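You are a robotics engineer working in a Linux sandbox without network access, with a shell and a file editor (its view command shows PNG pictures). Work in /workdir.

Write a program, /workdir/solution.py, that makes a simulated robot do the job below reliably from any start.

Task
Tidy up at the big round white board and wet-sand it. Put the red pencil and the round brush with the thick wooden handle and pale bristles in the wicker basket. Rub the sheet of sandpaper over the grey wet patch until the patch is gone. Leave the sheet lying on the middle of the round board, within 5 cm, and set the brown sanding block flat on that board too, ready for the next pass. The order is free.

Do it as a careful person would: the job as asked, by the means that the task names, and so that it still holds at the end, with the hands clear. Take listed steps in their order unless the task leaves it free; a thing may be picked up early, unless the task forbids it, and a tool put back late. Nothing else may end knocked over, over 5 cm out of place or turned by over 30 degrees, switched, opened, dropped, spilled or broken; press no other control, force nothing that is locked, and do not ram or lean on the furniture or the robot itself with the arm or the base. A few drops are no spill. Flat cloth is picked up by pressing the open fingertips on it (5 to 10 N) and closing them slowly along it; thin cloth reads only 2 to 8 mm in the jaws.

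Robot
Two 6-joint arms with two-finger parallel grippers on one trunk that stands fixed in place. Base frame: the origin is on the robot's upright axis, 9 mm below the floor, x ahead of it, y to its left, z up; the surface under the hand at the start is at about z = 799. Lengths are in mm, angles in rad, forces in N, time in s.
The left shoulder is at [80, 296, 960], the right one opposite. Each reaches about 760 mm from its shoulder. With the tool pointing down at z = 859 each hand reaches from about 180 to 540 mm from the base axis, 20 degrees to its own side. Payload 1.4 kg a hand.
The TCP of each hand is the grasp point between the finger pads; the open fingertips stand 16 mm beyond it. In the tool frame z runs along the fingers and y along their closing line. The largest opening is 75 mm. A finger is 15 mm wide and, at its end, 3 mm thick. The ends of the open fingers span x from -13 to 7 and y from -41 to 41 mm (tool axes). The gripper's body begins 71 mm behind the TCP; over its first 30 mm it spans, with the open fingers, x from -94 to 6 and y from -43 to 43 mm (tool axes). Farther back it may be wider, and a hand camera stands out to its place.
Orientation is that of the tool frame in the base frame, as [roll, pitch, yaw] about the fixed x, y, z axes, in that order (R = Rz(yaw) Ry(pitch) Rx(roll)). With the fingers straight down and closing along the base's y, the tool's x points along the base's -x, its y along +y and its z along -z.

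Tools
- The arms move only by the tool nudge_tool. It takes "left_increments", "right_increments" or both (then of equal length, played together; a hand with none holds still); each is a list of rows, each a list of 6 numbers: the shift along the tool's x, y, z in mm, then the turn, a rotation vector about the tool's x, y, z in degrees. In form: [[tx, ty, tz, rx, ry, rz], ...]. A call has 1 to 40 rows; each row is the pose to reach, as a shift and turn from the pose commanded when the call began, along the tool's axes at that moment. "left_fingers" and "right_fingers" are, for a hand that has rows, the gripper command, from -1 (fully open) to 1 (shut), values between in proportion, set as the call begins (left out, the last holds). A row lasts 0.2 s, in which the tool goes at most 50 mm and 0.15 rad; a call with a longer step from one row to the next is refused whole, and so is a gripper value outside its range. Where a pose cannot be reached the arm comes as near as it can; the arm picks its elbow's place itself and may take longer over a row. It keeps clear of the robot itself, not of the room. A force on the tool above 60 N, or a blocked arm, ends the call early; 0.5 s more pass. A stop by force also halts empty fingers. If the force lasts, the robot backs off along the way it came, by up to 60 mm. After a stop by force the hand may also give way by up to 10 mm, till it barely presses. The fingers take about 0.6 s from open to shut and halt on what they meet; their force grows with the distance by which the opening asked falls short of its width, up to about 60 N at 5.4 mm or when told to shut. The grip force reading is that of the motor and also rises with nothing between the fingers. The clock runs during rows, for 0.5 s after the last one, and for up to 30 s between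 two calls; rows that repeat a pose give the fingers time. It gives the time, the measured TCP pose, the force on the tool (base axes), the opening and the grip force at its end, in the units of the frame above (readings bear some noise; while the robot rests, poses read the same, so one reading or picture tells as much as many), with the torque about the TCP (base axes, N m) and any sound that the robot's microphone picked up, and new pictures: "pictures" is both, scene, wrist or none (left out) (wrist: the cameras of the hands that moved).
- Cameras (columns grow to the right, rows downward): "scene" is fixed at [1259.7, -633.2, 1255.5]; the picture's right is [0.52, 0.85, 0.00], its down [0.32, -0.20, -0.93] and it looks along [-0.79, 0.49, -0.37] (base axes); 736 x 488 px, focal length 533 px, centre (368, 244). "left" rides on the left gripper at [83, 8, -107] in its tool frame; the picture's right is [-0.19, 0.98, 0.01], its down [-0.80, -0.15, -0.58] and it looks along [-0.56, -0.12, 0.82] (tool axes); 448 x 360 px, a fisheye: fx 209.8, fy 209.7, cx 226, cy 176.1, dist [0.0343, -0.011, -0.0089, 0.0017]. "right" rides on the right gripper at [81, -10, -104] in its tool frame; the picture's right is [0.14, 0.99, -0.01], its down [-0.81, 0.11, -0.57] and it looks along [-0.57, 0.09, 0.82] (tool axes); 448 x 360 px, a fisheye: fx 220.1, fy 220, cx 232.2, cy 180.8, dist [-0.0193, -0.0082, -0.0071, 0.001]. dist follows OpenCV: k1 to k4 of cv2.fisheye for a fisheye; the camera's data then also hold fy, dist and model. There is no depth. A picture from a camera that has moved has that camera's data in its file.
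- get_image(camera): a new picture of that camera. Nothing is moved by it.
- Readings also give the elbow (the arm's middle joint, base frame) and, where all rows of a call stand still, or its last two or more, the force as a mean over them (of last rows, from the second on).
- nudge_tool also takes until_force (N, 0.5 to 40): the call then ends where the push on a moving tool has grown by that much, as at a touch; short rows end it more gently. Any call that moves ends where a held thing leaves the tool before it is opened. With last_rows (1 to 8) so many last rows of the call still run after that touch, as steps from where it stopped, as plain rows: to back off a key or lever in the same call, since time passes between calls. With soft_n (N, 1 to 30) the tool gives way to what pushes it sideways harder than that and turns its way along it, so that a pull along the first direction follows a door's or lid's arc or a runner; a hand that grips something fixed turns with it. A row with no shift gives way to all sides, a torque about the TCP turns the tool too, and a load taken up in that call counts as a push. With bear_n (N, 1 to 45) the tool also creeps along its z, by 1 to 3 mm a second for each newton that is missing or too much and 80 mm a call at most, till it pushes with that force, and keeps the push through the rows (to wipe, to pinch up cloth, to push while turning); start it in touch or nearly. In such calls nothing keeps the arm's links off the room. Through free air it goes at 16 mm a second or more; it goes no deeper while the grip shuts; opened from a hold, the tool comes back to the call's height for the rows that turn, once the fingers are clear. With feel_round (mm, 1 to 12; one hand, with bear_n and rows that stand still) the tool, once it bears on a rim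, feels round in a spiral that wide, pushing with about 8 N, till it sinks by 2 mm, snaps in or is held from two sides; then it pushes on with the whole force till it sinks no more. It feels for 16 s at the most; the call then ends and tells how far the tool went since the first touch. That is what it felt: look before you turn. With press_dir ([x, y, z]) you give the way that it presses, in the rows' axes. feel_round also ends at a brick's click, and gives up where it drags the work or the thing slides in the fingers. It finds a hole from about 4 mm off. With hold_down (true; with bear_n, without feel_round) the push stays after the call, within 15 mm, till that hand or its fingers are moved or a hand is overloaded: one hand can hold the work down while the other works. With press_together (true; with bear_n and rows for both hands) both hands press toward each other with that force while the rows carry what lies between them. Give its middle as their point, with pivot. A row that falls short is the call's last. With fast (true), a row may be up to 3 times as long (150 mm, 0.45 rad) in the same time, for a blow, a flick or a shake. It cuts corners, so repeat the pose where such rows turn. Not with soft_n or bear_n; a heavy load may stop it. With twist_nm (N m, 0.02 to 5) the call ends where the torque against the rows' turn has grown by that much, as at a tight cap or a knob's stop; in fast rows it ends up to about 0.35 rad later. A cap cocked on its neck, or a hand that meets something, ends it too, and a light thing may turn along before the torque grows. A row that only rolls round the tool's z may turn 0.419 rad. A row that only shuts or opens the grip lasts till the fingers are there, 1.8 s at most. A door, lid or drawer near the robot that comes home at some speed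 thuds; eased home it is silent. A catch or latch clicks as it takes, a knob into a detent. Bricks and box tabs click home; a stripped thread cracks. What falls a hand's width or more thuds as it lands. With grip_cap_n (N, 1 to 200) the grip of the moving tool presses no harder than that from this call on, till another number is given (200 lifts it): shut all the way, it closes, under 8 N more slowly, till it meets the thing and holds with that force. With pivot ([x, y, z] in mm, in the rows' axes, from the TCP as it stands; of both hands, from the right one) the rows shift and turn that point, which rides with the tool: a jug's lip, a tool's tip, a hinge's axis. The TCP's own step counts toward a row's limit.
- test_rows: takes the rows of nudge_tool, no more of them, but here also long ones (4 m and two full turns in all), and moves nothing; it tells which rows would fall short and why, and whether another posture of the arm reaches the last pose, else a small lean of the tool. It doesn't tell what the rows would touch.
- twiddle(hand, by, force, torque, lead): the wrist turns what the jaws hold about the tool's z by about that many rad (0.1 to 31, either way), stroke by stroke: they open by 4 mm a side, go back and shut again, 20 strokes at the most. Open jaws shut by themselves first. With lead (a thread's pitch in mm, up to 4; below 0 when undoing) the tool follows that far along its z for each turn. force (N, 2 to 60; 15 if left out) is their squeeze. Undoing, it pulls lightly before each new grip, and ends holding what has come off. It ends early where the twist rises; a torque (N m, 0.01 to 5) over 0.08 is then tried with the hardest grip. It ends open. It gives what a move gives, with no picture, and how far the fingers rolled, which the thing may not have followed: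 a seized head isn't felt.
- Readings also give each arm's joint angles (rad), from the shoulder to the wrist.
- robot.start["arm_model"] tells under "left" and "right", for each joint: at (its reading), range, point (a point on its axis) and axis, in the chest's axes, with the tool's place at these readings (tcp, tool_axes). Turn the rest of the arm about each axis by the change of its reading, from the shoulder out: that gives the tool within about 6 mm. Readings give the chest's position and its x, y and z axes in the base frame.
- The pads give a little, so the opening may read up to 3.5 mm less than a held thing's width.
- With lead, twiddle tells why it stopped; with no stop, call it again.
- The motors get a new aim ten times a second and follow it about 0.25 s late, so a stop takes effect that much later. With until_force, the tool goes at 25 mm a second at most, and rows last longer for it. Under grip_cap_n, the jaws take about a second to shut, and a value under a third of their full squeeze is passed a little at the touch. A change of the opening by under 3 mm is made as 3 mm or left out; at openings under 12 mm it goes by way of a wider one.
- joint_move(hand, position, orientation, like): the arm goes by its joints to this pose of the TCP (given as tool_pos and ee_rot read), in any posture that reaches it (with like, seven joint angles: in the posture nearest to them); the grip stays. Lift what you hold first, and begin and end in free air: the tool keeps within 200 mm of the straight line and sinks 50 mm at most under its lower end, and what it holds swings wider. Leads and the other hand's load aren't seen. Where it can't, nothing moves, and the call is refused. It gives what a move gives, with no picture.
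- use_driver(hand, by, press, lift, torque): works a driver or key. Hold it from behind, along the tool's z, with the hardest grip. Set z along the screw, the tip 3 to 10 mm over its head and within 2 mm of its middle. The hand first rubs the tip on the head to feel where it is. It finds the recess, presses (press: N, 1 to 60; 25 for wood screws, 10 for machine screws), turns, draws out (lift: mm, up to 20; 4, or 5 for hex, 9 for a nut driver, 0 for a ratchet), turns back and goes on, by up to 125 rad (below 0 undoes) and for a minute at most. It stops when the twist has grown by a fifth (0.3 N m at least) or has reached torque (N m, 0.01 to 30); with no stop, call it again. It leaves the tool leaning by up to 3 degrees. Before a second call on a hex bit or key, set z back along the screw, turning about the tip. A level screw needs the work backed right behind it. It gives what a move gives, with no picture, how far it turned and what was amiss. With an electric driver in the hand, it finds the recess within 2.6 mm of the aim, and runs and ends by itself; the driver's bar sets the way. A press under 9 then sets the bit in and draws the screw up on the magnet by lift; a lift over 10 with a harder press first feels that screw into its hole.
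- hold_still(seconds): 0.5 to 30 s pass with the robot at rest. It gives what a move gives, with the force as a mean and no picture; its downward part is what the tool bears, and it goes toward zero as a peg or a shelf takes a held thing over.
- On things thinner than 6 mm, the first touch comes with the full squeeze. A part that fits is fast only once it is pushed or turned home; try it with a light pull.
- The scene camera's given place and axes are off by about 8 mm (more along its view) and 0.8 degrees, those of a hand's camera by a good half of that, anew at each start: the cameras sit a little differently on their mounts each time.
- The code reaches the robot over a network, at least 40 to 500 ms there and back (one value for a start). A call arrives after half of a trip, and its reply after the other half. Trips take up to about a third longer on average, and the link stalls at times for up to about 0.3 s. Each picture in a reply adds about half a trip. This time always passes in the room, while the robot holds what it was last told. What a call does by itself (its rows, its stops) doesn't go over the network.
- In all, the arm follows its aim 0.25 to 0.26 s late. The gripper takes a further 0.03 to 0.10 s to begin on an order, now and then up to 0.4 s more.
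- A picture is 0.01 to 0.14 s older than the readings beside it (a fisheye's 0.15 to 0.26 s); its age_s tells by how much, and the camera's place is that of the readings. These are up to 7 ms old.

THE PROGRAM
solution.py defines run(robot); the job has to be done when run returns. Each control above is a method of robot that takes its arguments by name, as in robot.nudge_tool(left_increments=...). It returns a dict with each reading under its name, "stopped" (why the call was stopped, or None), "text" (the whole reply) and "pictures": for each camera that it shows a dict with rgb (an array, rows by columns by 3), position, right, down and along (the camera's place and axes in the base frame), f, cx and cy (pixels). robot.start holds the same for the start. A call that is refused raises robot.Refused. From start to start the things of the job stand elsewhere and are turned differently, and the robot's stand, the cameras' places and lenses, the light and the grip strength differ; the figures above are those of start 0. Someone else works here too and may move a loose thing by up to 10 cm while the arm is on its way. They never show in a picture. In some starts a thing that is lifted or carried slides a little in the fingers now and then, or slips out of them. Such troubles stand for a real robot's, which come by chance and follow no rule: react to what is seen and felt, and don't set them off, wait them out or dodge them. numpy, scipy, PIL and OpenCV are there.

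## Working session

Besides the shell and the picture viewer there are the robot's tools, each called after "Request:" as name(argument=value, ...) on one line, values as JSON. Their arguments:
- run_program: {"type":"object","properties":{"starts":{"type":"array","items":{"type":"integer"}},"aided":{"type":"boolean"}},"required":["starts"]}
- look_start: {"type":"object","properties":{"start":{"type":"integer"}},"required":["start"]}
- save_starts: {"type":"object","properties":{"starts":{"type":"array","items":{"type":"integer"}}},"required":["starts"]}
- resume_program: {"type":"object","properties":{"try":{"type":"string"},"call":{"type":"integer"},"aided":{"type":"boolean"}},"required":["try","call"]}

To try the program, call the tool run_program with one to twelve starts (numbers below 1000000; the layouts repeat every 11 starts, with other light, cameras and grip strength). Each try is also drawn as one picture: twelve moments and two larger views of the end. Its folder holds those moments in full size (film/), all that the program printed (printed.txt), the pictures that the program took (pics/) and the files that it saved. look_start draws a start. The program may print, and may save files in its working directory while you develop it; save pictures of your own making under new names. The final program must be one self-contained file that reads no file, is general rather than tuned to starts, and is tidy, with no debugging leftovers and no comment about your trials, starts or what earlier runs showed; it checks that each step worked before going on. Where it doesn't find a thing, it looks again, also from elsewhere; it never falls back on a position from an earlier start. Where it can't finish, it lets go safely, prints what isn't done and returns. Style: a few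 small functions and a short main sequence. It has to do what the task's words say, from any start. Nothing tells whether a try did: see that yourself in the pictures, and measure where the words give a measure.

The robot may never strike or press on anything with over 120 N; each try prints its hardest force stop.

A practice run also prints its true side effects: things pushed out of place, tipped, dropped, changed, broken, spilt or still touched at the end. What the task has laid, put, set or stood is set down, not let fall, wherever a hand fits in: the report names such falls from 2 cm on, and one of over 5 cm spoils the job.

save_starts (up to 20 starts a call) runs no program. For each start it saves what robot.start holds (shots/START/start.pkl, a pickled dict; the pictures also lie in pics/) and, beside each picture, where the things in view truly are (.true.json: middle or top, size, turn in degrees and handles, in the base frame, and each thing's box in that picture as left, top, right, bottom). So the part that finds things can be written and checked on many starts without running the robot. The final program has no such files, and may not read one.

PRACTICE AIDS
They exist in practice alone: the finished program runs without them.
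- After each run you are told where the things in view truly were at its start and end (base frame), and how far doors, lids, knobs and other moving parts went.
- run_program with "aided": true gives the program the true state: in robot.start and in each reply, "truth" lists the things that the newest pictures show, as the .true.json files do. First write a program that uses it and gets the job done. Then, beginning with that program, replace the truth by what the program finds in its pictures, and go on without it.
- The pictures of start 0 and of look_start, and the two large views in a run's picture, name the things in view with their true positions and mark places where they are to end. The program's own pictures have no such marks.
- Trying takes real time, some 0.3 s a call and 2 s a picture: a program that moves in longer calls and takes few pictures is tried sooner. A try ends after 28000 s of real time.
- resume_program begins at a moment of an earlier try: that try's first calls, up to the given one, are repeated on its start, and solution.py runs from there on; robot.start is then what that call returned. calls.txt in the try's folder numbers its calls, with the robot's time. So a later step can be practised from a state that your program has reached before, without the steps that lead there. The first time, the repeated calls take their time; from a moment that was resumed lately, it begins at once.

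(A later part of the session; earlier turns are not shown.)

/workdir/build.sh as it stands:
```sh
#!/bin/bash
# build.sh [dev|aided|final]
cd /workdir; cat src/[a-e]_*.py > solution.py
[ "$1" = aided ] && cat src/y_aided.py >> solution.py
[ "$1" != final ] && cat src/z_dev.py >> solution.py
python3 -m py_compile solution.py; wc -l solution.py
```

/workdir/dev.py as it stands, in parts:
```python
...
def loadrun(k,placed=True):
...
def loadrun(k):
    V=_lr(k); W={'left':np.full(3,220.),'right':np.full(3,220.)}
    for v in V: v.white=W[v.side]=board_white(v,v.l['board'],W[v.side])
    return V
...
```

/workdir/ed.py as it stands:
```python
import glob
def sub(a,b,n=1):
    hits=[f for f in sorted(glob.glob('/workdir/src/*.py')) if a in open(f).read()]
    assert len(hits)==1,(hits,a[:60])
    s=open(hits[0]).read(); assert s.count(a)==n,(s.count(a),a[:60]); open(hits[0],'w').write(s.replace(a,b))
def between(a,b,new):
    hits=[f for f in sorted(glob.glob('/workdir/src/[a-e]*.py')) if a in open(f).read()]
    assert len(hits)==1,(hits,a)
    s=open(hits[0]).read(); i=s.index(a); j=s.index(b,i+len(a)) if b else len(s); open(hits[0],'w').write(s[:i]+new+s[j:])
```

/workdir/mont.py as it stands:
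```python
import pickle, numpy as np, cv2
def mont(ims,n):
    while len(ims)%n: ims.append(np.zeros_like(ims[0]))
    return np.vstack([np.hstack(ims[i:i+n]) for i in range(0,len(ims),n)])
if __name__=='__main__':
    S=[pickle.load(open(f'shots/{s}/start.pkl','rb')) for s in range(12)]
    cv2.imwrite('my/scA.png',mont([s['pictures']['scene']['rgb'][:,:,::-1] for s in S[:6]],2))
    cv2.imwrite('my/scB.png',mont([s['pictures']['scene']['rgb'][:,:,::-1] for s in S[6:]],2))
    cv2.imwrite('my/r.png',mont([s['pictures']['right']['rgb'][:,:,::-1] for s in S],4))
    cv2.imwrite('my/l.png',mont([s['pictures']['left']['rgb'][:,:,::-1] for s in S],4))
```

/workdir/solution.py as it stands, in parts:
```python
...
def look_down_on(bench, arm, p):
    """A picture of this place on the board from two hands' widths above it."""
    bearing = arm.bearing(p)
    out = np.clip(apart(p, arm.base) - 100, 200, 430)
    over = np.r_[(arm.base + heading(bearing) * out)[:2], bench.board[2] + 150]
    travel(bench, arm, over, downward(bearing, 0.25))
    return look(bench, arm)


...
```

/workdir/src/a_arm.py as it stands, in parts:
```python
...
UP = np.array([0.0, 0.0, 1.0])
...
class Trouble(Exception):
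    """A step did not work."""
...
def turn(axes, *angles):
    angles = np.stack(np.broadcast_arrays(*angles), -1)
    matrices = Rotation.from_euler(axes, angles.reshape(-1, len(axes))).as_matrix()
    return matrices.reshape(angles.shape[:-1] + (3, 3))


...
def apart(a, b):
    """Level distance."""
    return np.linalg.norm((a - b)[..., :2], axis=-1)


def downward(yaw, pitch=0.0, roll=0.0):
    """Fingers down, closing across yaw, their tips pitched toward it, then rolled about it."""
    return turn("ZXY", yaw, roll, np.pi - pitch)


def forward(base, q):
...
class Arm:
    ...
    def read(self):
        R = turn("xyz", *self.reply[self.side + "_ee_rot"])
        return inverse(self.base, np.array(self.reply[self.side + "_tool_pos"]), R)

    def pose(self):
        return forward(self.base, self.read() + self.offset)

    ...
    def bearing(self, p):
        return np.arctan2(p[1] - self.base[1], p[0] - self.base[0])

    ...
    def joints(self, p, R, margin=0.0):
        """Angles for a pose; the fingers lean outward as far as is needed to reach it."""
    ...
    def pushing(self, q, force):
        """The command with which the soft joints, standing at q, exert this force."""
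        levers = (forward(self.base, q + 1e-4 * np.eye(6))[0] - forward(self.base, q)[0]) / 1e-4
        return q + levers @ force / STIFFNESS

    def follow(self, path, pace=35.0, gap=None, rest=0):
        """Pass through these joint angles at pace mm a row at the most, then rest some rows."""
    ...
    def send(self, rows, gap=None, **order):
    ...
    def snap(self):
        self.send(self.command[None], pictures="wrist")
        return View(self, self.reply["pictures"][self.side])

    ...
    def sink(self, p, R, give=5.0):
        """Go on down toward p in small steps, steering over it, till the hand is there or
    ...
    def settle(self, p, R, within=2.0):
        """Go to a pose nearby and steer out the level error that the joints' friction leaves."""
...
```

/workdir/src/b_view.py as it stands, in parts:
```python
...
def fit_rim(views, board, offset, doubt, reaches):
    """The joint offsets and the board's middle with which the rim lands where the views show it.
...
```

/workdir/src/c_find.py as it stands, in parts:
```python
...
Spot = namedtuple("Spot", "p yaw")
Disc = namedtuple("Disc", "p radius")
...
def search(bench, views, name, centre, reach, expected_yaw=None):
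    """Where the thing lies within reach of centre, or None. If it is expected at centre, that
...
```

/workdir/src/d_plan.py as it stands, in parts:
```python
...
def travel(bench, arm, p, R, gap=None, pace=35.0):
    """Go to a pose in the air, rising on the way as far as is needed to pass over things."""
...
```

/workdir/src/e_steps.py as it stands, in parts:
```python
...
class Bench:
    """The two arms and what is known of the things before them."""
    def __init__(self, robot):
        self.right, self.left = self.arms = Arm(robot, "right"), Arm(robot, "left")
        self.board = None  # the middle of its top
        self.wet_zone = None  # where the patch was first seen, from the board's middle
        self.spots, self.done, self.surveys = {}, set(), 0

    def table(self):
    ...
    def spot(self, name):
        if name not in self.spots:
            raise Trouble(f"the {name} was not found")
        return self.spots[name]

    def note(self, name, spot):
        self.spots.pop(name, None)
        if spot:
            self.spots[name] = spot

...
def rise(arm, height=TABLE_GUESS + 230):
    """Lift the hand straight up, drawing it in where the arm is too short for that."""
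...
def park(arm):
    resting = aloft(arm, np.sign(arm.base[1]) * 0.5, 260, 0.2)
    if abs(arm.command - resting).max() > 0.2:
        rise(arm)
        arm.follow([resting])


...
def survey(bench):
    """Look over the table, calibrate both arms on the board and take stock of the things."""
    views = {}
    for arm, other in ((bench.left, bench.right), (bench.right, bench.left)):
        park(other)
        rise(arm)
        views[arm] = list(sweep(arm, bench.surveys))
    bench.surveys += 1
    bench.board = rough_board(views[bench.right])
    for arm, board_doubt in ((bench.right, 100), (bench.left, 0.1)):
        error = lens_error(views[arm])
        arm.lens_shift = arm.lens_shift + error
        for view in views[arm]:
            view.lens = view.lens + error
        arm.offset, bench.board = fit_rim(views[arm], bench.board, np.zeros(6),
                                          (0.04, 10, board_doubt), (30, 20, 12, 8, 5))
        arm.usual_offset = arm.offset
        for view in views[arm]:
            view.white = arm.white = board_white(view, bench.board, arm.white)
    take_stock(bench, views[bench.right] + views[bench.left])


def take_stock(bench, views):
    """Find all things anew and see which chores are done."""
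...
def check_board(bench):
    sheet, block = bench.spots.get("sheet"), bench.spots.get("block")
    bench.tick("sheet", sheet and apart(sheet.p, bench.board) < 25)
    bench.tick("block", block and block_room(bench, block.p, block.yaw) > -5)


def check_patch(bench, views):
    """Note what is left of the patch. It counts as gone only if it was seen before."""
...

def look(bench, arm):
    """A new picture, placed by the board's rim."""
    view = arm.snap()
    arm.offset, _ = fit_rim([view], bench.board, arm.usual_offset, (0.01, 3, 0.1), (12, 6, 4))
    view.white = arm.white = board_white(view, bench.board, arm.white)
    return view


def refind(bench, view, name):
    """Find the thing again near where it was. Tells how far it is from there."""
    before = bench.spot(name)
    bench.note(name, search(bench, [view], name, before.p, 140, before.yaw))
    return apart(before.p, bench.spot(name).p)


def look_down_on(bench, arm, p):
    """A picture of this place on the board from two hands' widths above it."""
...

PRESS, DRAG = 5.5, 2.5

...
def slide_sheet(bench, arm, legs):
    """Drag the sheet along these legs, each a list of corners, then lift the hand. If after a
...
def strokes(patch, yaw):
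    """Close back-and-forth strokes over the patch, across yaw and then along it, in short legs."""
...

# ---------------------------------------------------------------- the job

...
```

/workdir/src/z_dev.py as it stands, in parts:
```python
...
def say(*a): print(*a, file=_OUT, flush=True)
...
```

Request:
run_program(starts=[22,31,24], aided=true)

```text
start 22: the program ran to its end; ended at 445 s after 272 calls; force stops 0; side effects: none; picture: runs/016_start22/film.png
truly, at the start (base frame, mm): pencil middle [544.0, -111.0, 828.0], turned 9.0 degrees; wicker basket middle [392.0, 159.0, 845.0], turned 98.0 degrees; round wax brush middle [556.0, 47.0, 818.0], turned -92.0 degrees; 220-grit sandpaper middle [426.0, -341.0, 825.0], its own corners [[494.0, -402.0, 824.0], [472.0, -263.0, 824.0], [358.0, -281.0, 824.0], [380.0, -420.0, 824.0]], 100% lying open; round board middle [535.0, -298.0, 811.0], turned 95.0 degrees; sanding block middle [352.0, -46.0, 814.0], turned -160.0 degrees; wood primer tin lid middle [449.0, 380.0, 899.0], turned 53.0 degrees; wood primer tin middle [449.0, 380.0, 848.0], turned 53.0 degrees; wax tin middle [385.0, 408.0, 931.0], turned 87.0 degrees; wax tin lid middle [385.0, 408.0, 964.0], turned 87.0 degrees; top coat tin lid middle [360.0, 442.0, 899.0], turned 75.0 degrees; top coat tin middle [360.0, 442.0, 848.0], turned 75.0 degrees; spray bottle middle [661.0, 190.0, 875.0], turned 95.0 degrees; teal paint jar lid middle [518.0, 478.0, 855.0], turned 108.0 degrees; spray head middle [670.0, 191.0, 962.0], turned 95.0 degrees; dryer heat switch middle [466.0, -576.0, 819.0], slid to 14.0 (shut 0.0, open 14.0)
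truly, at the end (base frame, mm): pencil middle [410.0, -58.0, 819.0], turned 21.0 degrees; wicker basket middle [392.0, 159.0, 845.0], turned 98.0 degrees; round wax brush middle [556.0, 47.0, 818.0], turned -92.0 degrees; 220-grit sandpaper middle [364.0, -210.0, 824.0], its own corners [[407.0, -290.0, 824.0], [433.0, -153.0, 824.0], [321.0, -131.0, 824.0], [294.0, -268.0, 824.0]], 100% lying open; round board middle [411.0, -298.0, 811.0], turned 116.0 degrees; sanding block middle [352.0, -44.0, 814.0], turned -159.0 degrees; wax tin lid middle [385.0, 408.0, 964.0], turned 87.0 degrees; wax tin middle [385.0, 408.0, 931.0], turned 87.0 degrees; top coat tin lid middle [360.0, 442.0, 899.0], turned 75.0 degrees; dark wax jar lid middle [351.0, 544.0, 874.0], turned -104.0 degrees; top coat tin middle [360.0, 442.0, 848.0], turned 75.0 degrees; wood primer tin lid middle [449.0, 380.0, 899.0], turned 53.0 degrees; dark wax jar middle [351.0, 544.0, 839.0], turned -104.0 degrees; wood primer tin middle [449.0, 380.0, 848.0], turned 53.0 degrees; teal paint jar lid middle [518.0, 478.0, 855.0], turned 108.0 degrees; teal paint jar middle [518.0, 478.0, 829.0], turned 108.0 degrees
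truly, parts that move: dryer heat switch slides from 0 (shut) to 14 (open) mm: 14 at the start, 14 to 14 on the way, 14 at the end; spray trigger turns from 0 (shut) to 18 (open) degrees: -0 at the start, -0 to -0 on the way, -0 at the end; dryer speed switch slides from 0 (shut) to 14 (open) mm: 0 at the start, 0 to 0 on the way, 0 at the end

start 31: the program ran to its end; ended at 410 s after 271 calls; force stops 0; side effects: none; picture: runs/016_start31/film.png
truly, at the start (base frame, mm): pencil middle [553.0, -103.0, 822.0], turned -176.0 degrees; wicker basket middle [414.0, 211.0, 839.0], turned 95.0 degrees; round wax brush middle [612.0, 98.0, 812.0], turned 79.0 degrees; 220-grit sandpaper middle [458.0, -290.0, 819.0], its own corners [[526.0, -350.0, 819.0], [503.0, -212.0, 819.0], [389.0, -231.0, 819.0], [413.0, -369.0, 819.0]], 100% lying open; round board middle [566.0, -245.0, 806.0], turned 96.0 degrees; sanding block middle [359.0, 1.0, 808.0], turned -160.0 degrees; wood primer tin lid middle [471.0, 431.0, 894.0], turned 54.0 degrees; wood primer tin middle [471.0, 431.0, 843.0], turned 54.0 degrees; wax tin middle [407.0, 459.0, 926.0], turned 88.0 degrees; spray bottle middle [685.0, 245.0, 870.0], turned 96.0 degrees; spray head middle [695.0, 246.0, 956.0], turned 96.0 degrees; top coat tin middle [381.0, 492.0, 843.0], turned 76.0 degrees; teal paint jar lid middle [531.0, 526.0, 850.0], turned 139.0 degrees; teal paint jar middle [531.0, 526.0, 824.0], turned 139.0 degrees; spray trigger middle [720.0, 248.0, 937.0], turned to -0.0 degrees (shut 0.0, open 18.0); dryer heat switch middle [501.0, -525.0, 813.0], slid to 14.0 (shut 0.0, open 14.0)
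truly, at the end (base frame, mm): pencil middle [584.0, -22.0, 822.0], turned 139.0 degrees; wicker basket middle [414.0, 211.0, 839.0], turned 95.0 degrees; round wax brush middle [612.0, 98.0, 812.0], turned 79.0 degrees; 220-grit sandpaper middle [502.0, -153.0, 819.0], its own corners [[553.0, -228.0, 819.0], [565.0, -88.0, 819.0], [451.0, -79.0, 819.0], [439.0, -218.0, 819.0]], 100% lying open; round board middle [564.0, -246.0, 806.0], turned 96.0 degrees; sanding block middle [359.0, 1.0, 808.0], turned -160.0 degrees; wax tin lid middle [407.0, 459.0, 958.0], turned 88.0 degrees; wax tin middle [407.0, 459.0, 926.0], turned 88.0 degrees; top coat tin lid middle [381.0, 492.0, 894.0], turned 76.0 degrees; wood primer tin lid middle [471.0, 431.0, 894.0], turned 54.0 degrees; top coat tin middle [381.0, 492.0, 843.0], turned 76.0 degrees; wood primer tin middle [471.0, 431.0, 843.0], turned 54.0 degrees; dark wax jar lid middle [432.0, 592.0, 861.0], turned -76.0 degrees; dark wax jar middle [432.0, 592.0, 829.0], turned -76.0 degrees; teal paint jar lid middle [531.0, 526.0, 850.0], turned 139.0 degrees; teal paint jar middle [531.0, 526.0, 824.0], turned 139.0 degrees
truly, parts that move: spray trigger turns from 0 (shut) to 18 (open) degrees: -0 at the start, -0 to -0 on the way, -0 at the end; dryer heat switch slides from 0 (shut) to 14 (open) mm: 14 at the start, 14 to 14 on the way, 14 at the end; dryer speed switch slides from 0 (shut) to 14 (open) mm: 0 at the start, 0 to 0 on the way, 0 at the end

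start 24: the program ran to its end; ended at 456 s after 271 calls; force stops 0; side effects: none; picture: runs/016_start24/film.png
truly, at the start (base frame, mm): pencil middle [537.0, -139.0, 824.0], turned -161.0 degrees; wicker basket middle [406.0, 170.0, 841.0], turned 103.0 degrees; round wax brush middle [604.0, 22.0, 814.0], turned 84.0 degrees; 220-grit sandpaper middle [433.0, -354.0, 821.0], its own corners [[500.0, -416.0, 820.0], [481.0, -277.0, 820.0], [367.0, -292.0, 820.0], [386.0, -431.0, 820.0]], 100% lying open; round board middle [543.0, -313.0, 807.0], turned 94.0 degrees; sanding block middle [366.0, -49.0, 810.0], turned 177.0 degrees; wood primer tin lid middle [473.0, 367.0, 895.0], turned 52.0 degrees; wood primer tin middle [473.0, 367.0, 844.0], turned 52.0 degrees; wax tin middle [410.0, 397.0, 927.0], turned 86.0 degrees; wax tin lid middle [410.0, 397.0, 960.0], turned 86.0 degrees; top coat tin lid middle [386.0, 431.0, 895.0], turned 74.0 degrees; top coat tin middle [386.0, 431.0, 844.0], turned 74.0 degrees; teal paint jar lid middle [540.0, 461.0, 851.0], turned 130.0 degrees; teal paint jar middle [540.0, 461.0, 825.0], turned 130.0 degrees; spray bottle middle [681.0, 173.0, 871.0], turned 94.0 degrees; dryer heat switch middle [468.0, -589.0, 815.0], slid to 14.0 (shut 0.0, open 14.0)
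truly, at the end (base frame, mm): pencil middle [558.0, -67.0, 799.0], turned 172.0 degrees; wicker basket middle [406.0, 170.0, 841.0], turned 103.0 degrees; round wax brush middle [604.0, 22.0, 814.0], turned 84.0 degrees; 220-grit sandpaper middle [481.0, -209.0, 820.0], its own corners [[564.0, -246.0, 820.0], [501.0, -121.0, 820.0], [398.0, -173.0, 820.0], [461.0, -298.0, 820.0]], 100% lying open; round board middle [542.0, -313.0, 807.0], turned 94.0 degrees; sanding block middle [366.0, -49.0, 810.0], turned 177.0 degrees; wax tin lid middle [410.0, 397.0, 960.0], turned 86.0 degrees; wax tin middle [410.0, 397.0, 927.0], turned 86.0 degrees; top coat tin lid middle [386.0, 431.0, 895.0], turned 74.0 degrees; top coat tin middle [386.0, 431.0, 844.0], turned 74.0 degrees; wood primer tin lid middle [473.0, 367.0, 895.0], turned 52.0 degrees; dark wax jar lid middle [471.0, 534.0, 863.0], turned -96.0 degrees; wood primer tin middle [473.0, 367.0, 844.0], turned 52.0 degrees; dark wax jar middle [471.0, 534.0, 831.0], turned -96.0 degrees; teal paint jar lid middle [540.0, 461.0, 851.0], turned 130.0 degrees; teal paint jar middle [540.0, 461.0, 825.0], turned 130.0 degrees
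truly, parts that move: dryer heat switch slides from 0 (shut) to 14 (open) mm: 14 at the start, 14 to 14 on the way, 14 at the end; spray trigger turns from 0 (shut) to 18 (open) degrees: -0 at the start, -0 to -0 on the way, -0 at the end; dryer speed switch slides from 0 (shut) to 14 (open) mm: 0 at the start, 0 to 0 on the way, 0 at the end
```

```bash
cd /workdir && for s in 22 31 24; do grep -E "^@|Trace|Error|TROUBLE" runs/016_start$s/out.txt | cut -c1-170; echo; done
```

```text
@ P5.5 gap40 lean  0 pace18  5/0   2/1   2/0   2/10  1/0  21/8   3/0   2/0   2/0  [ 516. -299.]
@ P3.5 gap 0 lean  0 pace18  1/0   2/3   2/0   2/1   2/0   2/1   5/0   5/0   4/0  [ 511. -300.]
@ P5.5 gap 0 lean  0 pace18  2/0  16/6   1/0   2/10  2/0   2/11 10/0   6/0   6/0  [ 484. -305.]
@ P3.5 gap40 lean  0 pace18  2/0   2/3   4/0   3/0   3/0   3/0   5/0   5/0  11/0  [ 481. -305.]
@ P5.5 gap 0 lean  0 pace 6  2/0   3/7   3/0   2/9   2/0   1/10  4/0   4/0   4/1  [ 455. -310.]
@ P5.5 gap 0 lean 15 pace18  1/0   1/0   2/6   2/0   3/21  3/0   6/2   7/0   7/4  [ 478. -297.]
@ P5.5 gap70 lean  0 pace18  0/0   3/7   7/8  16/8   3/9   5/9   3/0   6/0   5/0  [ 466. -286.]
@ P5.5 gap 0 lean-10 pace18  1/0  19/8   2/0   4/8   3/0   2/10  7/0   8/0   8/0  [ 440. -292.]
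@ P5.5 gap 0 lean  0 pace18  1/0   2/9   4/0   3/11  3/0   3/9   5/0   4/0   4/0  [ 411. -298.]

@ P5.5 gap40 lean  0 pace18  5/0  20/0   0/0  22/1   2/0  28/1  38/1  17/0  36/1  [ 565. -246.]
@ P3.5 gap 0 lean  0 pace18  2/0   2/0   4/0   2/0   2/0  10/0   7/0   6/0   5/0  [ 565. -246.]
@ P5.5 gap 0 lean  0 pace18  0/0   2/0   2/0   2/0   3/0   1/0   6/0   6/0   5/0  [ 565. -246.]
@ P3.5 gap40 lean  0 pace18  1/0  15/0  10/0   4/0  10/0   8/0  10/0  15/0   6/0  [ 565. -246.]
@ P5.5 gap 0 lean  0 pace 6  1/0  20/1   2/0   1/0   1/0   0/0  14/0   9/0  11/0  [ 564. -246.]
@ P5.5 gap 0 lean 15 pace18  3/0   2/0   4/0   1/0   2/0   1/0   5/0   6/0   5/0  [ 564. -246.]
@ P5.5 gap70 lean  0 pace18  1/0   3/0   5/0   4/0   5/0   6/0   5/0  10/0   6/0  [ 564. -246.]
@ P5.5 gap 0 lean-10 pace18  0/0   2/0   4/0   2/0   3/0   3/0   4/0   4/0   4/0  [ 564. -246.]
@ P5.5 gap 0 lean  0 pace18  0/0  18/0   2/0   2/0   1/0   1/0  11/0   9/0  11/0  [ 564. -246.]

@ P5.5 gap40 lean  0 pace18  3/0   2/0   3/0   3/0   3/0   4/0   6/0   6/0   5/0  [ 543. -313.]
@ P3.5 gap 0 lean  0 pace18  0/0  10/0   4/0   3/0   3/0   2/0   7/0   5/0   4/0  [ 543. -313.]
@ P5.5 gap 0 lean  0 pace18  1/0   4/0   4/0  23/0   3/0   4/0  12/0   5/0   3/0  [ 543. -313.]
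@ P3.5 gap40 lean  0 pace18  2/0   3/0   4/0   3/0   3/0   3/0   5/0   5/0   6/0  [ 543. -313.]
@ P5.5 gap 0 lean  0 pace 6  2/0  30/0   2/0  29/0   4/0  32/0  36/0  43/0  44/0  [ 543. -313.]
@ P5.5 gap 0 lean 15 pace18  4/0   2/0   4/0   2/0   2/0   2/0   5/0   6/0   6/0  [ 543. -313.]
@ P5.5 gap70 lean  0 pace18  0/0   4/0   5/0   3/0   2/0   3/0   6/0   6/0   5/0  [ 543. -313.]
@ P5.5 gap 0 lean-10 pace18  2/0  21/0   1/0  12/0   3/0  21/0  20/0  22/0  20/0  [ 543. -313.]
@ P5.5 gap 0 lean  0 pace18  3/0   1/0   5/0  24/1   2/0   7/0  13/0   5/0   4/0  [ 542. -313.]
```

```bash
cd /workdir && cat > src/y_aided.py <<'EOF'


def xdrag(arm, corners, press, lean, mu):
    def pressing(p, pull):
        return arm.pushing(arm.joints(p, downward(arm.bearing(p), np.radians(lean)), 0.12), pull - press * UP)
    at, path = arm.pose()[0], []
    for corner in corners:
        to = np.r_[corner[:2], at[2]]
        pull = press * mu * (to - at) / max(apart(to, at), 1)
        path += [pressing(p, pull) for p in np.linspace(at, to, int(apart(to, at) / 15) + 2)]
        at = to
    arm.follow(path + [pressing(at, 0)], pace=18)

VARIANTS = [(3.5, 0, 12, .45), (3.5, 0, 12, .7), (3.5, 0, 6, .7), (3.5, 0, 20, .7), (2.5, 0, 12, .7), (4.5, 0, 12, .7), (3.5, 0, 0, .7), (3.5, 70, 12, .7)]
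def run(robot):
    bench = Bench(robot); survey(bench); arm = bench.right
    def state():
        arm.send(arm.command[None], pictures="scene")
        s = np.array(_TR['220-grit sandpaper']['centre']); b = np.array(_TR['round board']['centre'])
        return (s - arm.pose()[0])[:2], b[:2], s[:2]
    _, b0, _ = state(); off = bench.board[:2] - b0; rel = bench.spot('patch').p - bench.board
    for n, (press, gap, lean, mu) in enumerate(VARIANTS):
        _, b, s = state(); bench.board[:2] = b + off
        p = np.r_[s + off, bench.board[2]]
        R = forward(arm.base, arm.joints(p, downward(arm.bearing(p), np.radians(lean)), 0.15) + arm.offset)[1]
        travel(bench, arm, p + UP * 50, R, gap=gap); arm.settle(p + UP * 32, R, 5); arm.sink(p - UP * 10, R)
        c = bench.board + rel
        out = []; c0, b0, _ = state()
        for leg in [[c], *strokes(Disc(c, 30), arm.bearing(c))]:
            xdrag(arm, leg, press, lean, mu); c1, b1, _ = state()
            out.append('%2.0f/%-2.0f(%2.0f)' % (np.linalg.norm(c1 - c0), np.linalg.norm(b1 - b0), apart(arm.pose()[0], leg[-1]))); c0, b0 = c1, b1
        say('@ P%.1f gap%2d lean%3d mu%.2f' % (press, gap, lean, mu), ' '.join(out), b1)
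        rise(arm, bench.board[2] + 70)
        if n == 0:
            _, b, s = state(); bench.note('sheet', Spot(np.r_[s + off, bench.board[2]], 0))
            slide_sheet(bench, arm, [[bench.board]])
            check_patch(bench, [look_down_on(bench, arm, c)])
EOF
bash build.sh aided
```

```text
1116 solution.py
```

Request:
run_program(starts=[22,31,24], aided=true)

```text
start 22: the program ran to its end; ended at 558 s after 218 calls; force stops 0; side effects: board was pushed out of place; the machine was left at fault (fault board); picture: runs/017_start22/film.png
truly, at the start (base frame, mm): pencil middle [544.0, -111.0, 828.0], turned 9.0 degrees; wicker basket middle [392.0, 159.0, 845.0], turned 98.0 degrees; round wax brush middle [556.0, 47.0, 818.0], turned -92.0 degrees; 220-grit sandpaper middle [426.0, -341.0, 825.0], its own corners [[494.0, -402.0, 824.0], [472.0, -263.0, 824.0], [358.0, -281.0, 824.0], [380.0, -420.0, 824.0]], 100% lying open; round board middle [535.0, -298.0, 811.0], turned 95.0 degrees; sanding block middle [352.0, -46.0, 814.0], turned -160.0 degrees; wood primer tin lid middle [449.0, 380.0, 899.0], turned 53.0 degrees; wood primer tin middle [449.0, 380.0, 848.0], turned 53.0 degrees; wax tin middle [385.0, 408.0, 931.0], turned 87.0 degrees; wax tin lid middle [385.0, 408.0, 964.0], turned 87.0 degrees; top coat tin lid middle [360.0, 442.0, 899.0], turned 75.0 degrees; top coat tin middle [360.0, 442.0, 848.0], turned 75.0 degrees; spray bottle middle [661.0, 190.0, 875.0], turned 95.0 degrees; teal paint jar lid middle [518.0, 478.0, 855.0], turned 108.0 degrees; spray head middle [670.0, 191.0, 962.0], turned 95.0 degrees; dryer heat switch middle [466.0, -576.0, 819.0], slid to 14.0 (shut 0.0, open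 14.0)
truly, at the end (base frame, mm): pencil middle [491.0, -64.0, 828.0], turned 0.0 degrees; wicker basket middle [392.0, 159.0, 845.0], turned 98.0 degrees; round wax brush middle [568.0, 47.0, 818.0], turned -91.0 degrees; 220-grit sandpaper middle [414.0, -144.0, 824.0], its own corners [[497.0, -108.0, 824.0], [362.0, -69.0, 824.0], [330.0, -180.0, 824.0], [465.0, -218.0, 824.0]], 100% lying open; round board middle [488.0, -273.0, 811.0], turned 99.0 degrees; sanding block middle [350.0, -40.0, 814.0], turned -155.0 degrees; wax tin lid middle [385.0, 408.0, 964.0], turned 87.0 degrees; wax tin middle [385.0, 408.0, 931.0], turned 87.0 degrees; top coat tin lid middle [360.0, 442.0, 899.0], turned 75.0 degrees; dark wax jar lid middle [351.0, 544.0, 869.0], turned -104.0 degrees; top coat tin middle [360.0, 442.0, 848.0], turned 75.0 degrees; wood primer tin lid middle [449.0, 380.0, 899.0], turned 53.0 degrees; dark wax jar middle [351.0, 544.0, 836.0], turned -104.0 degrees; wood primer tin middle [449.0, 380.0, 848.0], turned 53.0 degrees; teal paint jar lid middle [518.0, 478.0, 855.0], turned 108.0 degrees; teal paint jar middle [518.0, 478.0, 829.0], turned 108.0 degrees
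truly, parts that move: dryer heat switch slides from 0 (shut) to 14 (open) mm: 14 at the start, 14 to 14 on the way, 14 at the end; spray trigger turns from 0 (shut) to 18 (open) degrees: -0 at the start, -0 to -0 on the way, -0 at the end; dryer speed switch slides from 0 (shut) to 14 (open) mm: 0 at the start, 0 to 0 on the way, 0 at the end

start 31: the program ran to its end; ended at 537 s after 224 calls; force stops 0; side effects: the machine was left at fault (fault board); picture: runs/017_start31/film.png
truly, at the start (base frame, mm): pencil middle [553.0, -103.0, 822.0], turned -176.0 degrees; wicker basket middle [414.0, 211.0, 839.0], turned 95.0 degrees; round wax brush middle [612.0, 98.0, 812.0], turned 79.0 degrees; 220-grit sandpaper middle [458.0, -290.0, 819.0], its own corners [[526.0, -350.0, 819.0], [503.0, -212.0, 819.0], [389.0, -231.0, 819.0], [413.0, -369.0, 819.0]], 100% lying open; round board middle [566.0, -245.0, 806.0], turned 96.0 degrees; sanding block middle [359.0, 1.0, 808.0], turned -160.0 degrees; wood primer tin lid middle [471.0, 431.0, 894.0], turned 54.0 degrees; wood primer tin middle [471.0, 431.0, 843.0], turned 54.0 degrees; wax tin middle [407.0, 459.0, 926.0], turned 88.0 degrees; spray bottle middle [685.0, 245.0, 870.0], turned 96.0 degrees; spray head middle [695.0, 246.0, 956.0], turned 96.0 degrees; top coat tin middle [381.0, 492.0, 843.0], turned 76.0 degrees; teal paint jar lid middle [531.0, 526.0, 850.0], turned 139.0 degrees; teal paint jar middle [531.0, 526.0, 824.0], turned 139.0 degrees; spray trigger middle [720.0, 248.0, 937.0], turned to -0.0 degrees (shut 0.0, open 18.0); dryer heat switch middle [501.0, -525.0, 813.0], slid to 14.0 (shut 0.0, open 14.0)
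truly, at the end (base frame, mm): pencil middle [580.0, -39.0, 822.0], turned 167.0 degrees; wicker basket middle [414.0, 211.0, 839.0], turned 95.0 degrees; round wax brush middle [612.0, 98.0, 812.0], turned 79.0 degrees; 220-grit sandpaper middle [447.0, -95.0, 818.0], its own corners [[509.0, -161.0, 819.0], [499.0, -22.0, 819.0], [385.0, -30.0, 814.0], [394.0, -169.0, 819.0]], 100% lying open; round board middle [565.0, -246.0, 806.0], turned 96.0 degrees; sanding block middle [359.0, 1.0, 808.0], turned -160.0 degrees; wax tin lid middle [407.0, 459.0, 958.0], turned 88.0 degrees; wax tin middle [407.0, 459.0, 926.0], turned 88.0 degrees; top coat tin lid middle [381.0, 492.0, 894.0], turned 76.0 degrees; wood primer tin lid middle [471.0, 431.0, 894.0], turned 54.0 degrees; top coat tin middle [381.0, 492.0, 843.0], turned 76.0 degrees; wood primer tin middle [471.0, 431.0, 843.0], turned 54.0 degrees; dark wax jar lid middle [432.0, 592.0, 861.0], turned -76.0 degrees; dark wax jar middle [432.0, 592.0, 829.0], turned -76.0 degrees; teal paint jar lid middle [531.0, 526.0, 850.0], turned 139.0 degrees; portion cup lid middle [729.0, 108.0, 826.0], turned 96.0 degrees
truly, parts that move: spray trigger turns from 0 (shut) to 18 (open) degrees: -0 at the start, -0 to -0 on the way, -0 at the end; dryer heat switch slides from 0 (shut) to 14 (open) mm: 14 at the start, 14 to 14 on the way, 14 at the end; dryer speed switch slides from 0 (shut) to 14 (open) mm: 0 at the start, 0 to 0 on the way, 0 at the end

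start 24: the program ran to its end; ended at 575 s after 224 calls; force stops 0; side effects: the machine was left at fault (fault board); picture: runs/017_start24/film.png
truly, at the start (base frame, mm): pencil middle [537.0, -139.0, 824.0], turned -161.0 degrees; wicker basket middle [406.0, 170.0, 841.0], turned 103.0 degrees; round wax brush middle [604.0, 22.0, 814.0], turned 84.0 degrees; 220-grit sandpaper middle [433.0, -354.0, 821.0], its own corners [[500.0, -416.0, 820.0], [481.0, -277.0, 820.0], [367.0, -292.0, 820.0], [386.0, -431.0, 820.0]], 100% lying open; round board middle [543.0, -313.0, 807.0], turned 94.0 degrees; sanding block middle [366.0, -49.0, 810.0], turned 177.0 degrees; wood primer tin lid middle [473.0, 367.0, 895.0], turned 52.0 degrees; wood primer tin middle [473.0, 367.0, 844.0], turned 52.0 degrees; wax tin middle [410.0, 397.0, 927.0], turned 86.0 degrees; wax tin lid middle [410.0, 397.0, 960.0], turned 86.0 degrees; top coat tin lid middle [386.0, 431.0, 895.0], turned 74.0 degrees; top coat tin middle [386.0, 431.0, 844.0], turned 74.0 degrees; teal paint jar lid middle [540.0, 461.0, 851.0], turned 130.0 degrees; teal paint jar middle [540.0, 461.0, 825.0], turned 130.0 degrees; spray bottle middle [681.0, 173.0, 871.0], turned 94.0 degrees; dryer heat switch middle [468.0, -589.0, 815.0], slid to 14.0 (shut 0.0, open 14.0)
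truly, at the end (base frame, mm): pencil middle [534.0, -98.0, 824.0], turned 166.0 degrees; wicker basket middle [406.0, 170.0, 841.0], turned 103.0 degrees; round wax brush middle [604.0, 22.0, 814.0], turned 84.0 degrees; 220-grit sandpaper middle [448.0, -178.0, 820.0], its own corners [[523.0, -229.0, 820.0], [482.0, -95.0, 820.0], [372.0, -128.0, 820.0], [413.0, -262.0, 820.0]], 100% lying open; round board middle [541.0, -313.0, 807.0], turned 94.0 degrees; sanding block middle [365.0, -45.0, 810.0], turned 180.0 degrees; wax tin lid middle [410.0, 397.0, 960.0], turned 86.0 degrees; wax tin middle [410.0, 397.0, 927.0], turned 86.0 degrees; top coat tin lid middle [386.0, 431.0, 895.0], turned 74.0 degrees; top coat tin middle [386.0, 431.0, 844.0], turned 74.0 degrees; wood primer tin lid middle [473.0, 367.0, 895.0], turned 52.0 degrees; dark wax jar lid middle [471.0, 534.0, 863.0], turned -96.0 degrees; wood primer tin middle [473.0, 367.0, 844.0], turned 52.0 degrees; dark wax jar middle [471.0, 534.0, 831.0], turned -96.0 degrees; teal paint jar lid middle [540.0, 461.0, 851.0], turned 130.0 degrees; portion cup lid middle [719.0, 35.0, 828.0], turned 94.0 degrees
truly, parts that move: dryer heat switch slides from 0 (shut) to 14 (open) mm: 14 at the start, 14 to 14 on the way, 14 at the end; spray trigger turns from 0 (shut) to 18 (open) degrees: -0 at the start, -0 to -0 on the way, -0 at the end; dryer speed switch slides from 0 (shut) to 14 (open) mm: 0 at the start, 0 to 0 on the way, 0 at the end
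```

```bash
cd /workdir && for s in 22 31 24; do grep -E "^@|Trace|Error|TROUBLE|find_patch" runs/017_start$s/out.txt | cut -c1-170; echo; done
```

```text
# find_patch Disc(p=array([ 445.7, -193.3,  821. ]), radius=30.599454879760742)
@ P3.5 gap 0 lean 12 mu0.45  5/0 ( 5)  8/0 (14)  0/0 (13)  3/0 (13)  1/0 (15)  0/0 (14) [ 535. -298.]
# find_patch None
@ P3.5 gap 0 lean 12 mu0.70  4/0 ( 7)  5/0 ( 5)  1/0 ( 4)  3/0 ( 5)  1/0 ( 2)  0/0 ( 3) [ 535. -298.]
@ P3.5 gap 0 lean  6 mu0.70  3/0 ( 8)  1/0 ( 8)  4/1 ( 5)  3/0 ( 6)  1/0 ( 3)  3/0 ( 2) [ 534. -298.]
@ P3.5 gap 0 lean 20 mu0.70  2/0 ( 6)  1/0 (11)  1/0 (11)  6/0 ( 6)  6/0 ( 4)  1/0 ( 5) [ 534. -298.]
@ P2.5 gap 0 lean 12 mu0.70  7/0 (12)  1/0 ( 8)  1/0 ( 8)  4/0 ( 3)  2/0 ( 4)  2/0 ( 5) [ 534. -298.]
@ P4.5 gap 0 lean 12 mu0.70  3/0 ( 9)  1/0 (12)  1/4 ( 8)  3/1 ( 3)  2/0 ( 3)  3/0 ( 3) [ 536. -301.]
@ P3.5 gap 0 lean  0 mu0.70  6/1 (10)  4/1 ( 6)  6/2 ( 4) 31/5 ( 3) 50/14( 5)  7/19( 3) [ 500. -289.]
@ P3.5 gap70 lean 12 mu0.70  2/0 ( 8)  4/19( 8) 17/0 ( 3)  7/0 ( 3)  7/1 ( 1)  3/0 ( 6) [ 488. -273.]

# find_patch Disc(p=array([ 486.1, -140.7,  816.4]), radius=29.883953094482422)
@ P3.5 gap 0 lean 12 mu0.45  5/0 ( 5)  7/0 (11)  1/0 (10)  2/0 ( 9)  1/0 ( 9)  2/0 ( 9) [ 566. -245.]
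# find_patch None
@ P3.5 gap 0 lean 12 mu0.70  5/0 ( 9)  6/0 ( 9)  0/0 (11)  4/0 ( 2)  2/0 ( 1)  1/0 ( 2) [ 566. -245.]
@ P3.5 gap 0 lean  6 mu0.70  4/0 (10)  1/0 ( 9)  5/0 ( 5)  5/0 ( 2)  0/0 ( 3)  1/0 ( 2) [ 566. -245.]
@ P3.5 gap 0 lean 20 mu0.70  2/0 ( 9)  1/0 ( 9)  0/0 ( 9) 10/0 ( 3)  2/0 ( 3)  1/0 ( 1) [ 566. -245.]
@ P2.5 gap 0 lean 12 mu0.70  2/0 (12)  3/0 ( 4)  2/0 (12)  5/0 ( 2)  8/0 ( 2)  8/0 ( 1) [ 566. -245.]
@ P4.5 gap 0 lean 12 mu0.70  1/0 (10)  0/0 (11)  1/0 (10)  4/0 ( 2)  1/0 ( 1)  0/0 ( 2) [ 566. -245.]
@ P3.5 gap 0 lean  0 mu0.70  6/0 (12)  4/0 ( 6)  5/0 ( 5)  8/0 ( 5) 45/1 ( 3) 22/0 ( 8) [ 565. -246.]
@ P3.5 gap70 lean 12 mu0.70  1/0 (10)  5/0 ( 5)  6/0 ( 5) 12/0 ( 1) 31/0 ( 0)  6/0 ( 1) [ 565. -246.]

# find_patch Disc(p=array([ 476. , -206.1,  819.8]), radius=28.865827560424805)
@ P3.5 gap 0 lean 12 mu0.45  4/0 ( 6)  6/0 (13)  1/0 (12)  3/0 ( 9)  2/0 ( 8)  0/0 (10) [ 543. -313.]
# find_patch None
@ P3.5 gap 0 lean 12 mu0.70  4/0 (10)  5/0 ( 7)  1/0 ( 9)  7/0 ( 2)  0/0 ( 2)  2/0 ( 1) [ 543. -313.]
@ P3.5 gap 0 lean  6 mu0.70  4/0 (11)  1/0 ( 6)  2/0 ( 4)  2/0 ( 3) 43/0 ( 4)  9/0 ( 1) [ 543. -313.]
@ P3.5 gap 0 lean 20 mu0.70  1/0 ( 9)  2/0 ( 9)  1/0 (10)  3/0 ( 2) 15/0 ( 1)  8/0 ( 1) [ 543. -313.]
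@ P2.5 gap 0 lean 12 mu0.70 24/0 ( 1)  5/0 (10)  9/0 ( 9) 26/0 ( 2) 109/0 ( 2) 14/1 ( 9) [ 542. -313.]
@ P4.5 gap 0 lean 12 mu0.70  3/0 ( 2)  1/0 (11)  0/0 ( 9)  4/0 ( 2)  2/0 ( 2)  1/0 ( 3) [ 542. -313.]
@ P3.5 gap 0 lean  0 mu0.70  3/0 (11)  7/0 ( 8) 11/0 ( 6) 27/0 ( 3) 46/0 ( 9) 25/1 ( 2) [ 541. -313.]
@ P3.5 gap70 lean 12 mu0.70  6/0 ( 7)  4/0 ( 8)  6/0 ( 6) 13/0 ( 3) 17/0 ( 2)  3/0 ( 1) [ 541. -313.]
```

```bash
cd /workdir && mv src/y_aided.py exp_drag.py && cat > /tmp/e.py <<'EOF'
import sys; sys.path.insert(0,'/workdir')
from ed import *
between('PRESS, DRAG = 5.5, 2.5','# ---------------------------------------------------------------- the job','''LEAN = 0.22  # of the fingers, so that one edge of their tips bites on the sheet
FRICTION = 0.7  # of the sheet on the board
MOST_RUBS = 4  # more might wear through the paint


def press_on_sheet(bench, arm):
    """Set the shut fingertips on the middle of the sheet."""
    height = 130
    for _ in range(6):
        p = bench.spot("sheet").p
        R = forward(arm.base, arm.joints(p, downward(arm.bearing(p), LEAN), 0.15) + arm.offset)[1]
        if height < 0:
            arm.settle(p + UP * 32, R, 5)
            if arm.sink(p - UP * 10, R) > 45:
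                break
            return
        travel(bench, arm, p + UP * height, R, gap=0)
        if refind(bench, look(bench, arm), "sheet") < 20:
            height -= 80
    raise Trouble("the fingers did not get on the sheet")


def drag(arm, corners, press):
    """Slide the pressed fingertips along these corners, making up for the joints' give."""
    def pressing(p, way):
        q = arm.joints(p, downward(arm.bearing(p), LEAN), 0.12)
        return arm.pushing(q, press * (FRICTION * way - UP))

    at, path = arm.pose()[0], []
    for corner in corners:
        to = np.r_[corner[:2], at[2]]
        way = (to - at) / max(apart(to, at), 1)
        path += [pressing(p, way) for p in np.linspace(at, to, int(apart(to, at) / 15) + 2)]
        at = to
    arm.follow(path + [pressing(at, 0)], pace=18)


def slide_sheet(bench, arm, legs):
    """Drag the sheet along these legs, each a list of corners, and look after each. Fingers that
    have slid on the sheet are set on it anew; if the board has come along, they press less."""
    board, centred = bench.board, False
    for corners in legs:
        if not centred:
            rise(arm, bench.board[2] + 70)
            press_on_sheet(bench, arm)
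        press = np.interp(apart(bench.board, bench.first_board), [8, 25], [4.0, 2.5])
        drag(arm, corners + bench.board - board, press)
        view, yaw = look(bench, arm, board_may_slide=True), bench.spot("sheet").yaw
        under_fingers = np.r_[view.p[:2], bench.board[2]]
        sheet = search(bench, [view], "sheet", under_fingers, 140, yaw)
        centred = sheet and apart(sheet.p, under_fingers) < 20
        bench.note("sheet", sheet or Spot(under_fingers, yaw))
    rise(arm, bench.board[2] + 70)


def straight(start, end):
    """Short legs from start to end."""
    return list(np.linspace(start, end, int(apart(start, end) / 55) + 2)[1:, None])


def strokes(patch, yaw):
    """Legs of close back-and-forth strokes over the patch, across yaw and then along it."""
    radius, corners = max(patch.radius + 8, 22), []
    for i, across in enumerate(np.arange(4 - radius, radius, 8)):
        half = np.sqrt(radius ** 2 - across ** 2) * (-1) ** i
        corners += [[-half, across, 0], [half, across, 0]]
    corners = patch.p + np.concatenate(corners @ turn("Z", [-yaw - np.pi / 2, -yaw]))
    return np.split(corners, range(8, len(corners), 8))


def work_sheet(bench, name):
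    """Rub the sheet over what is left of the patch, if that is the chore, and leave it on the
    board's middle; again and again till the chore is seen to be done."""
    arm = bench.right
    park(bench.left)
    for _ in range(3):
        at, legs = bench.spot("sheet").p, []
        if name == "patch":
            patch, bench.rubs = bench.spot("patch"), bench.rubs + 1
            if bench.rubs > MOST_RUBS:
                raise Trouble("the patch does not come off")
            at, legs = patch.p, straight(at, patch.p) + strokes(patch, arm.bearing(patch.p))
        slide_sheet(bench, arm, legs + straight(at, bench.board))
        view = look_down_on(bench, arm, bench.board + (bench.wet_zone.p / 2 if bench.wet_zone else 0))
        refind(bench, view, "sheet")
        check_board(bench)
        check_patch(bench, [view])
        if name in bench.done:
            return


''')
sub('''def look(bench, arm):
    """A new picture, placed by the board's rim."""
    view = arm.snap()
    arm.offset, _ = fit_rim([view], bench.board, arm.usual_offset, (0.01, 3, 0.1), (12, 6, 4))
''','''def look(bench, arm, board_may_slide=False):
    """A new picture, placed by the board's rim."""
    view = arm.snap()
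    if board_may_slide:
        arm.offset, bench.board = fit_rim([view], bench.board, arm.usual_offset,
                                          (0.01, 3, [15, 15, 0.01]), (40, 24, 12, 6, 4))
    else:
        arm.offset, _ = fit_rim([view], bench.board, arm.usual_offset, (0.01, 3, 0.1), (12, 6, 4))
''')
sub('''        self.board = None  # the middle of its top
''','''        self.board = self.first_board = None  # the middle of its top, now and at first
''')
sub('''        self.spots, self.done, self.surveys = {}, set(), 0
''','''        self.spots, self.done, self.surveys, self.rubs = {}, set(), 0, 0
''')
sub('''    take_stock(bench, views[bench.right] + views[bench.left])
''','''    if bench.first_board is None:
        bench.first_board = bench.board
    take_stock(bench, views[bench.right] + views[bench.left])
''')
EOF
python3 /tmp/e.py && bash build.sh dev && cat > t8.py <<'EOF'
exec(open('dev.py').read())
for k in sys.argv[1:]:
    V=loadrun(k); b=None; out=[]
    for v in V:
        if 'survey' in v.tag: b=b0=v.l['board']
        if 'slide_sheet/look' in v.tag:
            o,b=fit_rim([v],b,v.l['usual'],(0.01,3,[15,15,0.01]),(40,24,12,6,4)); out.append('v%d %s'%(v.n,(b-b0)[:2].round().astype(int)))
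    print(k,' '.join(out))
EOF
python3 t8.py 13_22 13_24 13_31 10_1 10_10 10_7 11_25 11_26 11_27 11_28 11_29 11_30
```

```text
1097 solution.py
13_22 v26 [5 5] v27 [-10  23] v28 [-21  35] v29 [-28  38] v30 [-52  39] v31 [-67  38] v35 [-71  28] v48 [-11   3] v52 [-19   5] v56 [-22   6] v69 [-7  2]
13_24 v17 [3 4] v18 [2 0] v19 [ 3 -1] v20 [2 4] v21 [3 4] v22 [3 4] v23 [ 0 -2]
13_31 v26 [1 4] v27 [0 0] v28 [ 2 -1] v29 [1 1] v32 [-1  4] v36 [-3  3] v40 [-5 -3] v44 [-6 -4]
10_1 v17 [3 6] v18 [-7  1] v22 [-11 -15]
10_10 v27 [10  4] v28 [ 4 -2]
10_7 v81 [3 3] v82 [ 1 -5] v97 [1 5] v98 [-4 -4]
11_25 v17 [5 4] v18 [-2 -2]
11_26 v17 [5 5] v18 [-2 -2]
11_27 v17 [4 4] v18 [-3 -3]
11_28 v17 [2 3] v18 [-2 -2]
11_29 v17 [3 3] v18 [-3 -5] v22 [3 4] v23 [-2 -5]
11_30 v26 [4 1] v27 [-6  0]
```

```bash
cd /workdir && cat > /tmp/e.py <<'EOF'
import sys; sys.path.insert(0,'/workdir')
from ed import *
sub('[8, 25], [4.0, 2.5]','[10, 28], [4.0, 2.5]')
sub('''    travel(bench, arm, over, downward(bearing, 0.25))
    return look(bench, arm)''','''    travel(bench, arm, over, downward(bearing, 0.25))
    return look(bench, arm, board_may_slide=True)''')
EOF
python3 /tmp/e.py && bash build.sh dev && cp solution.py sol_v18.py
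```

```text
1097 solution.py
```

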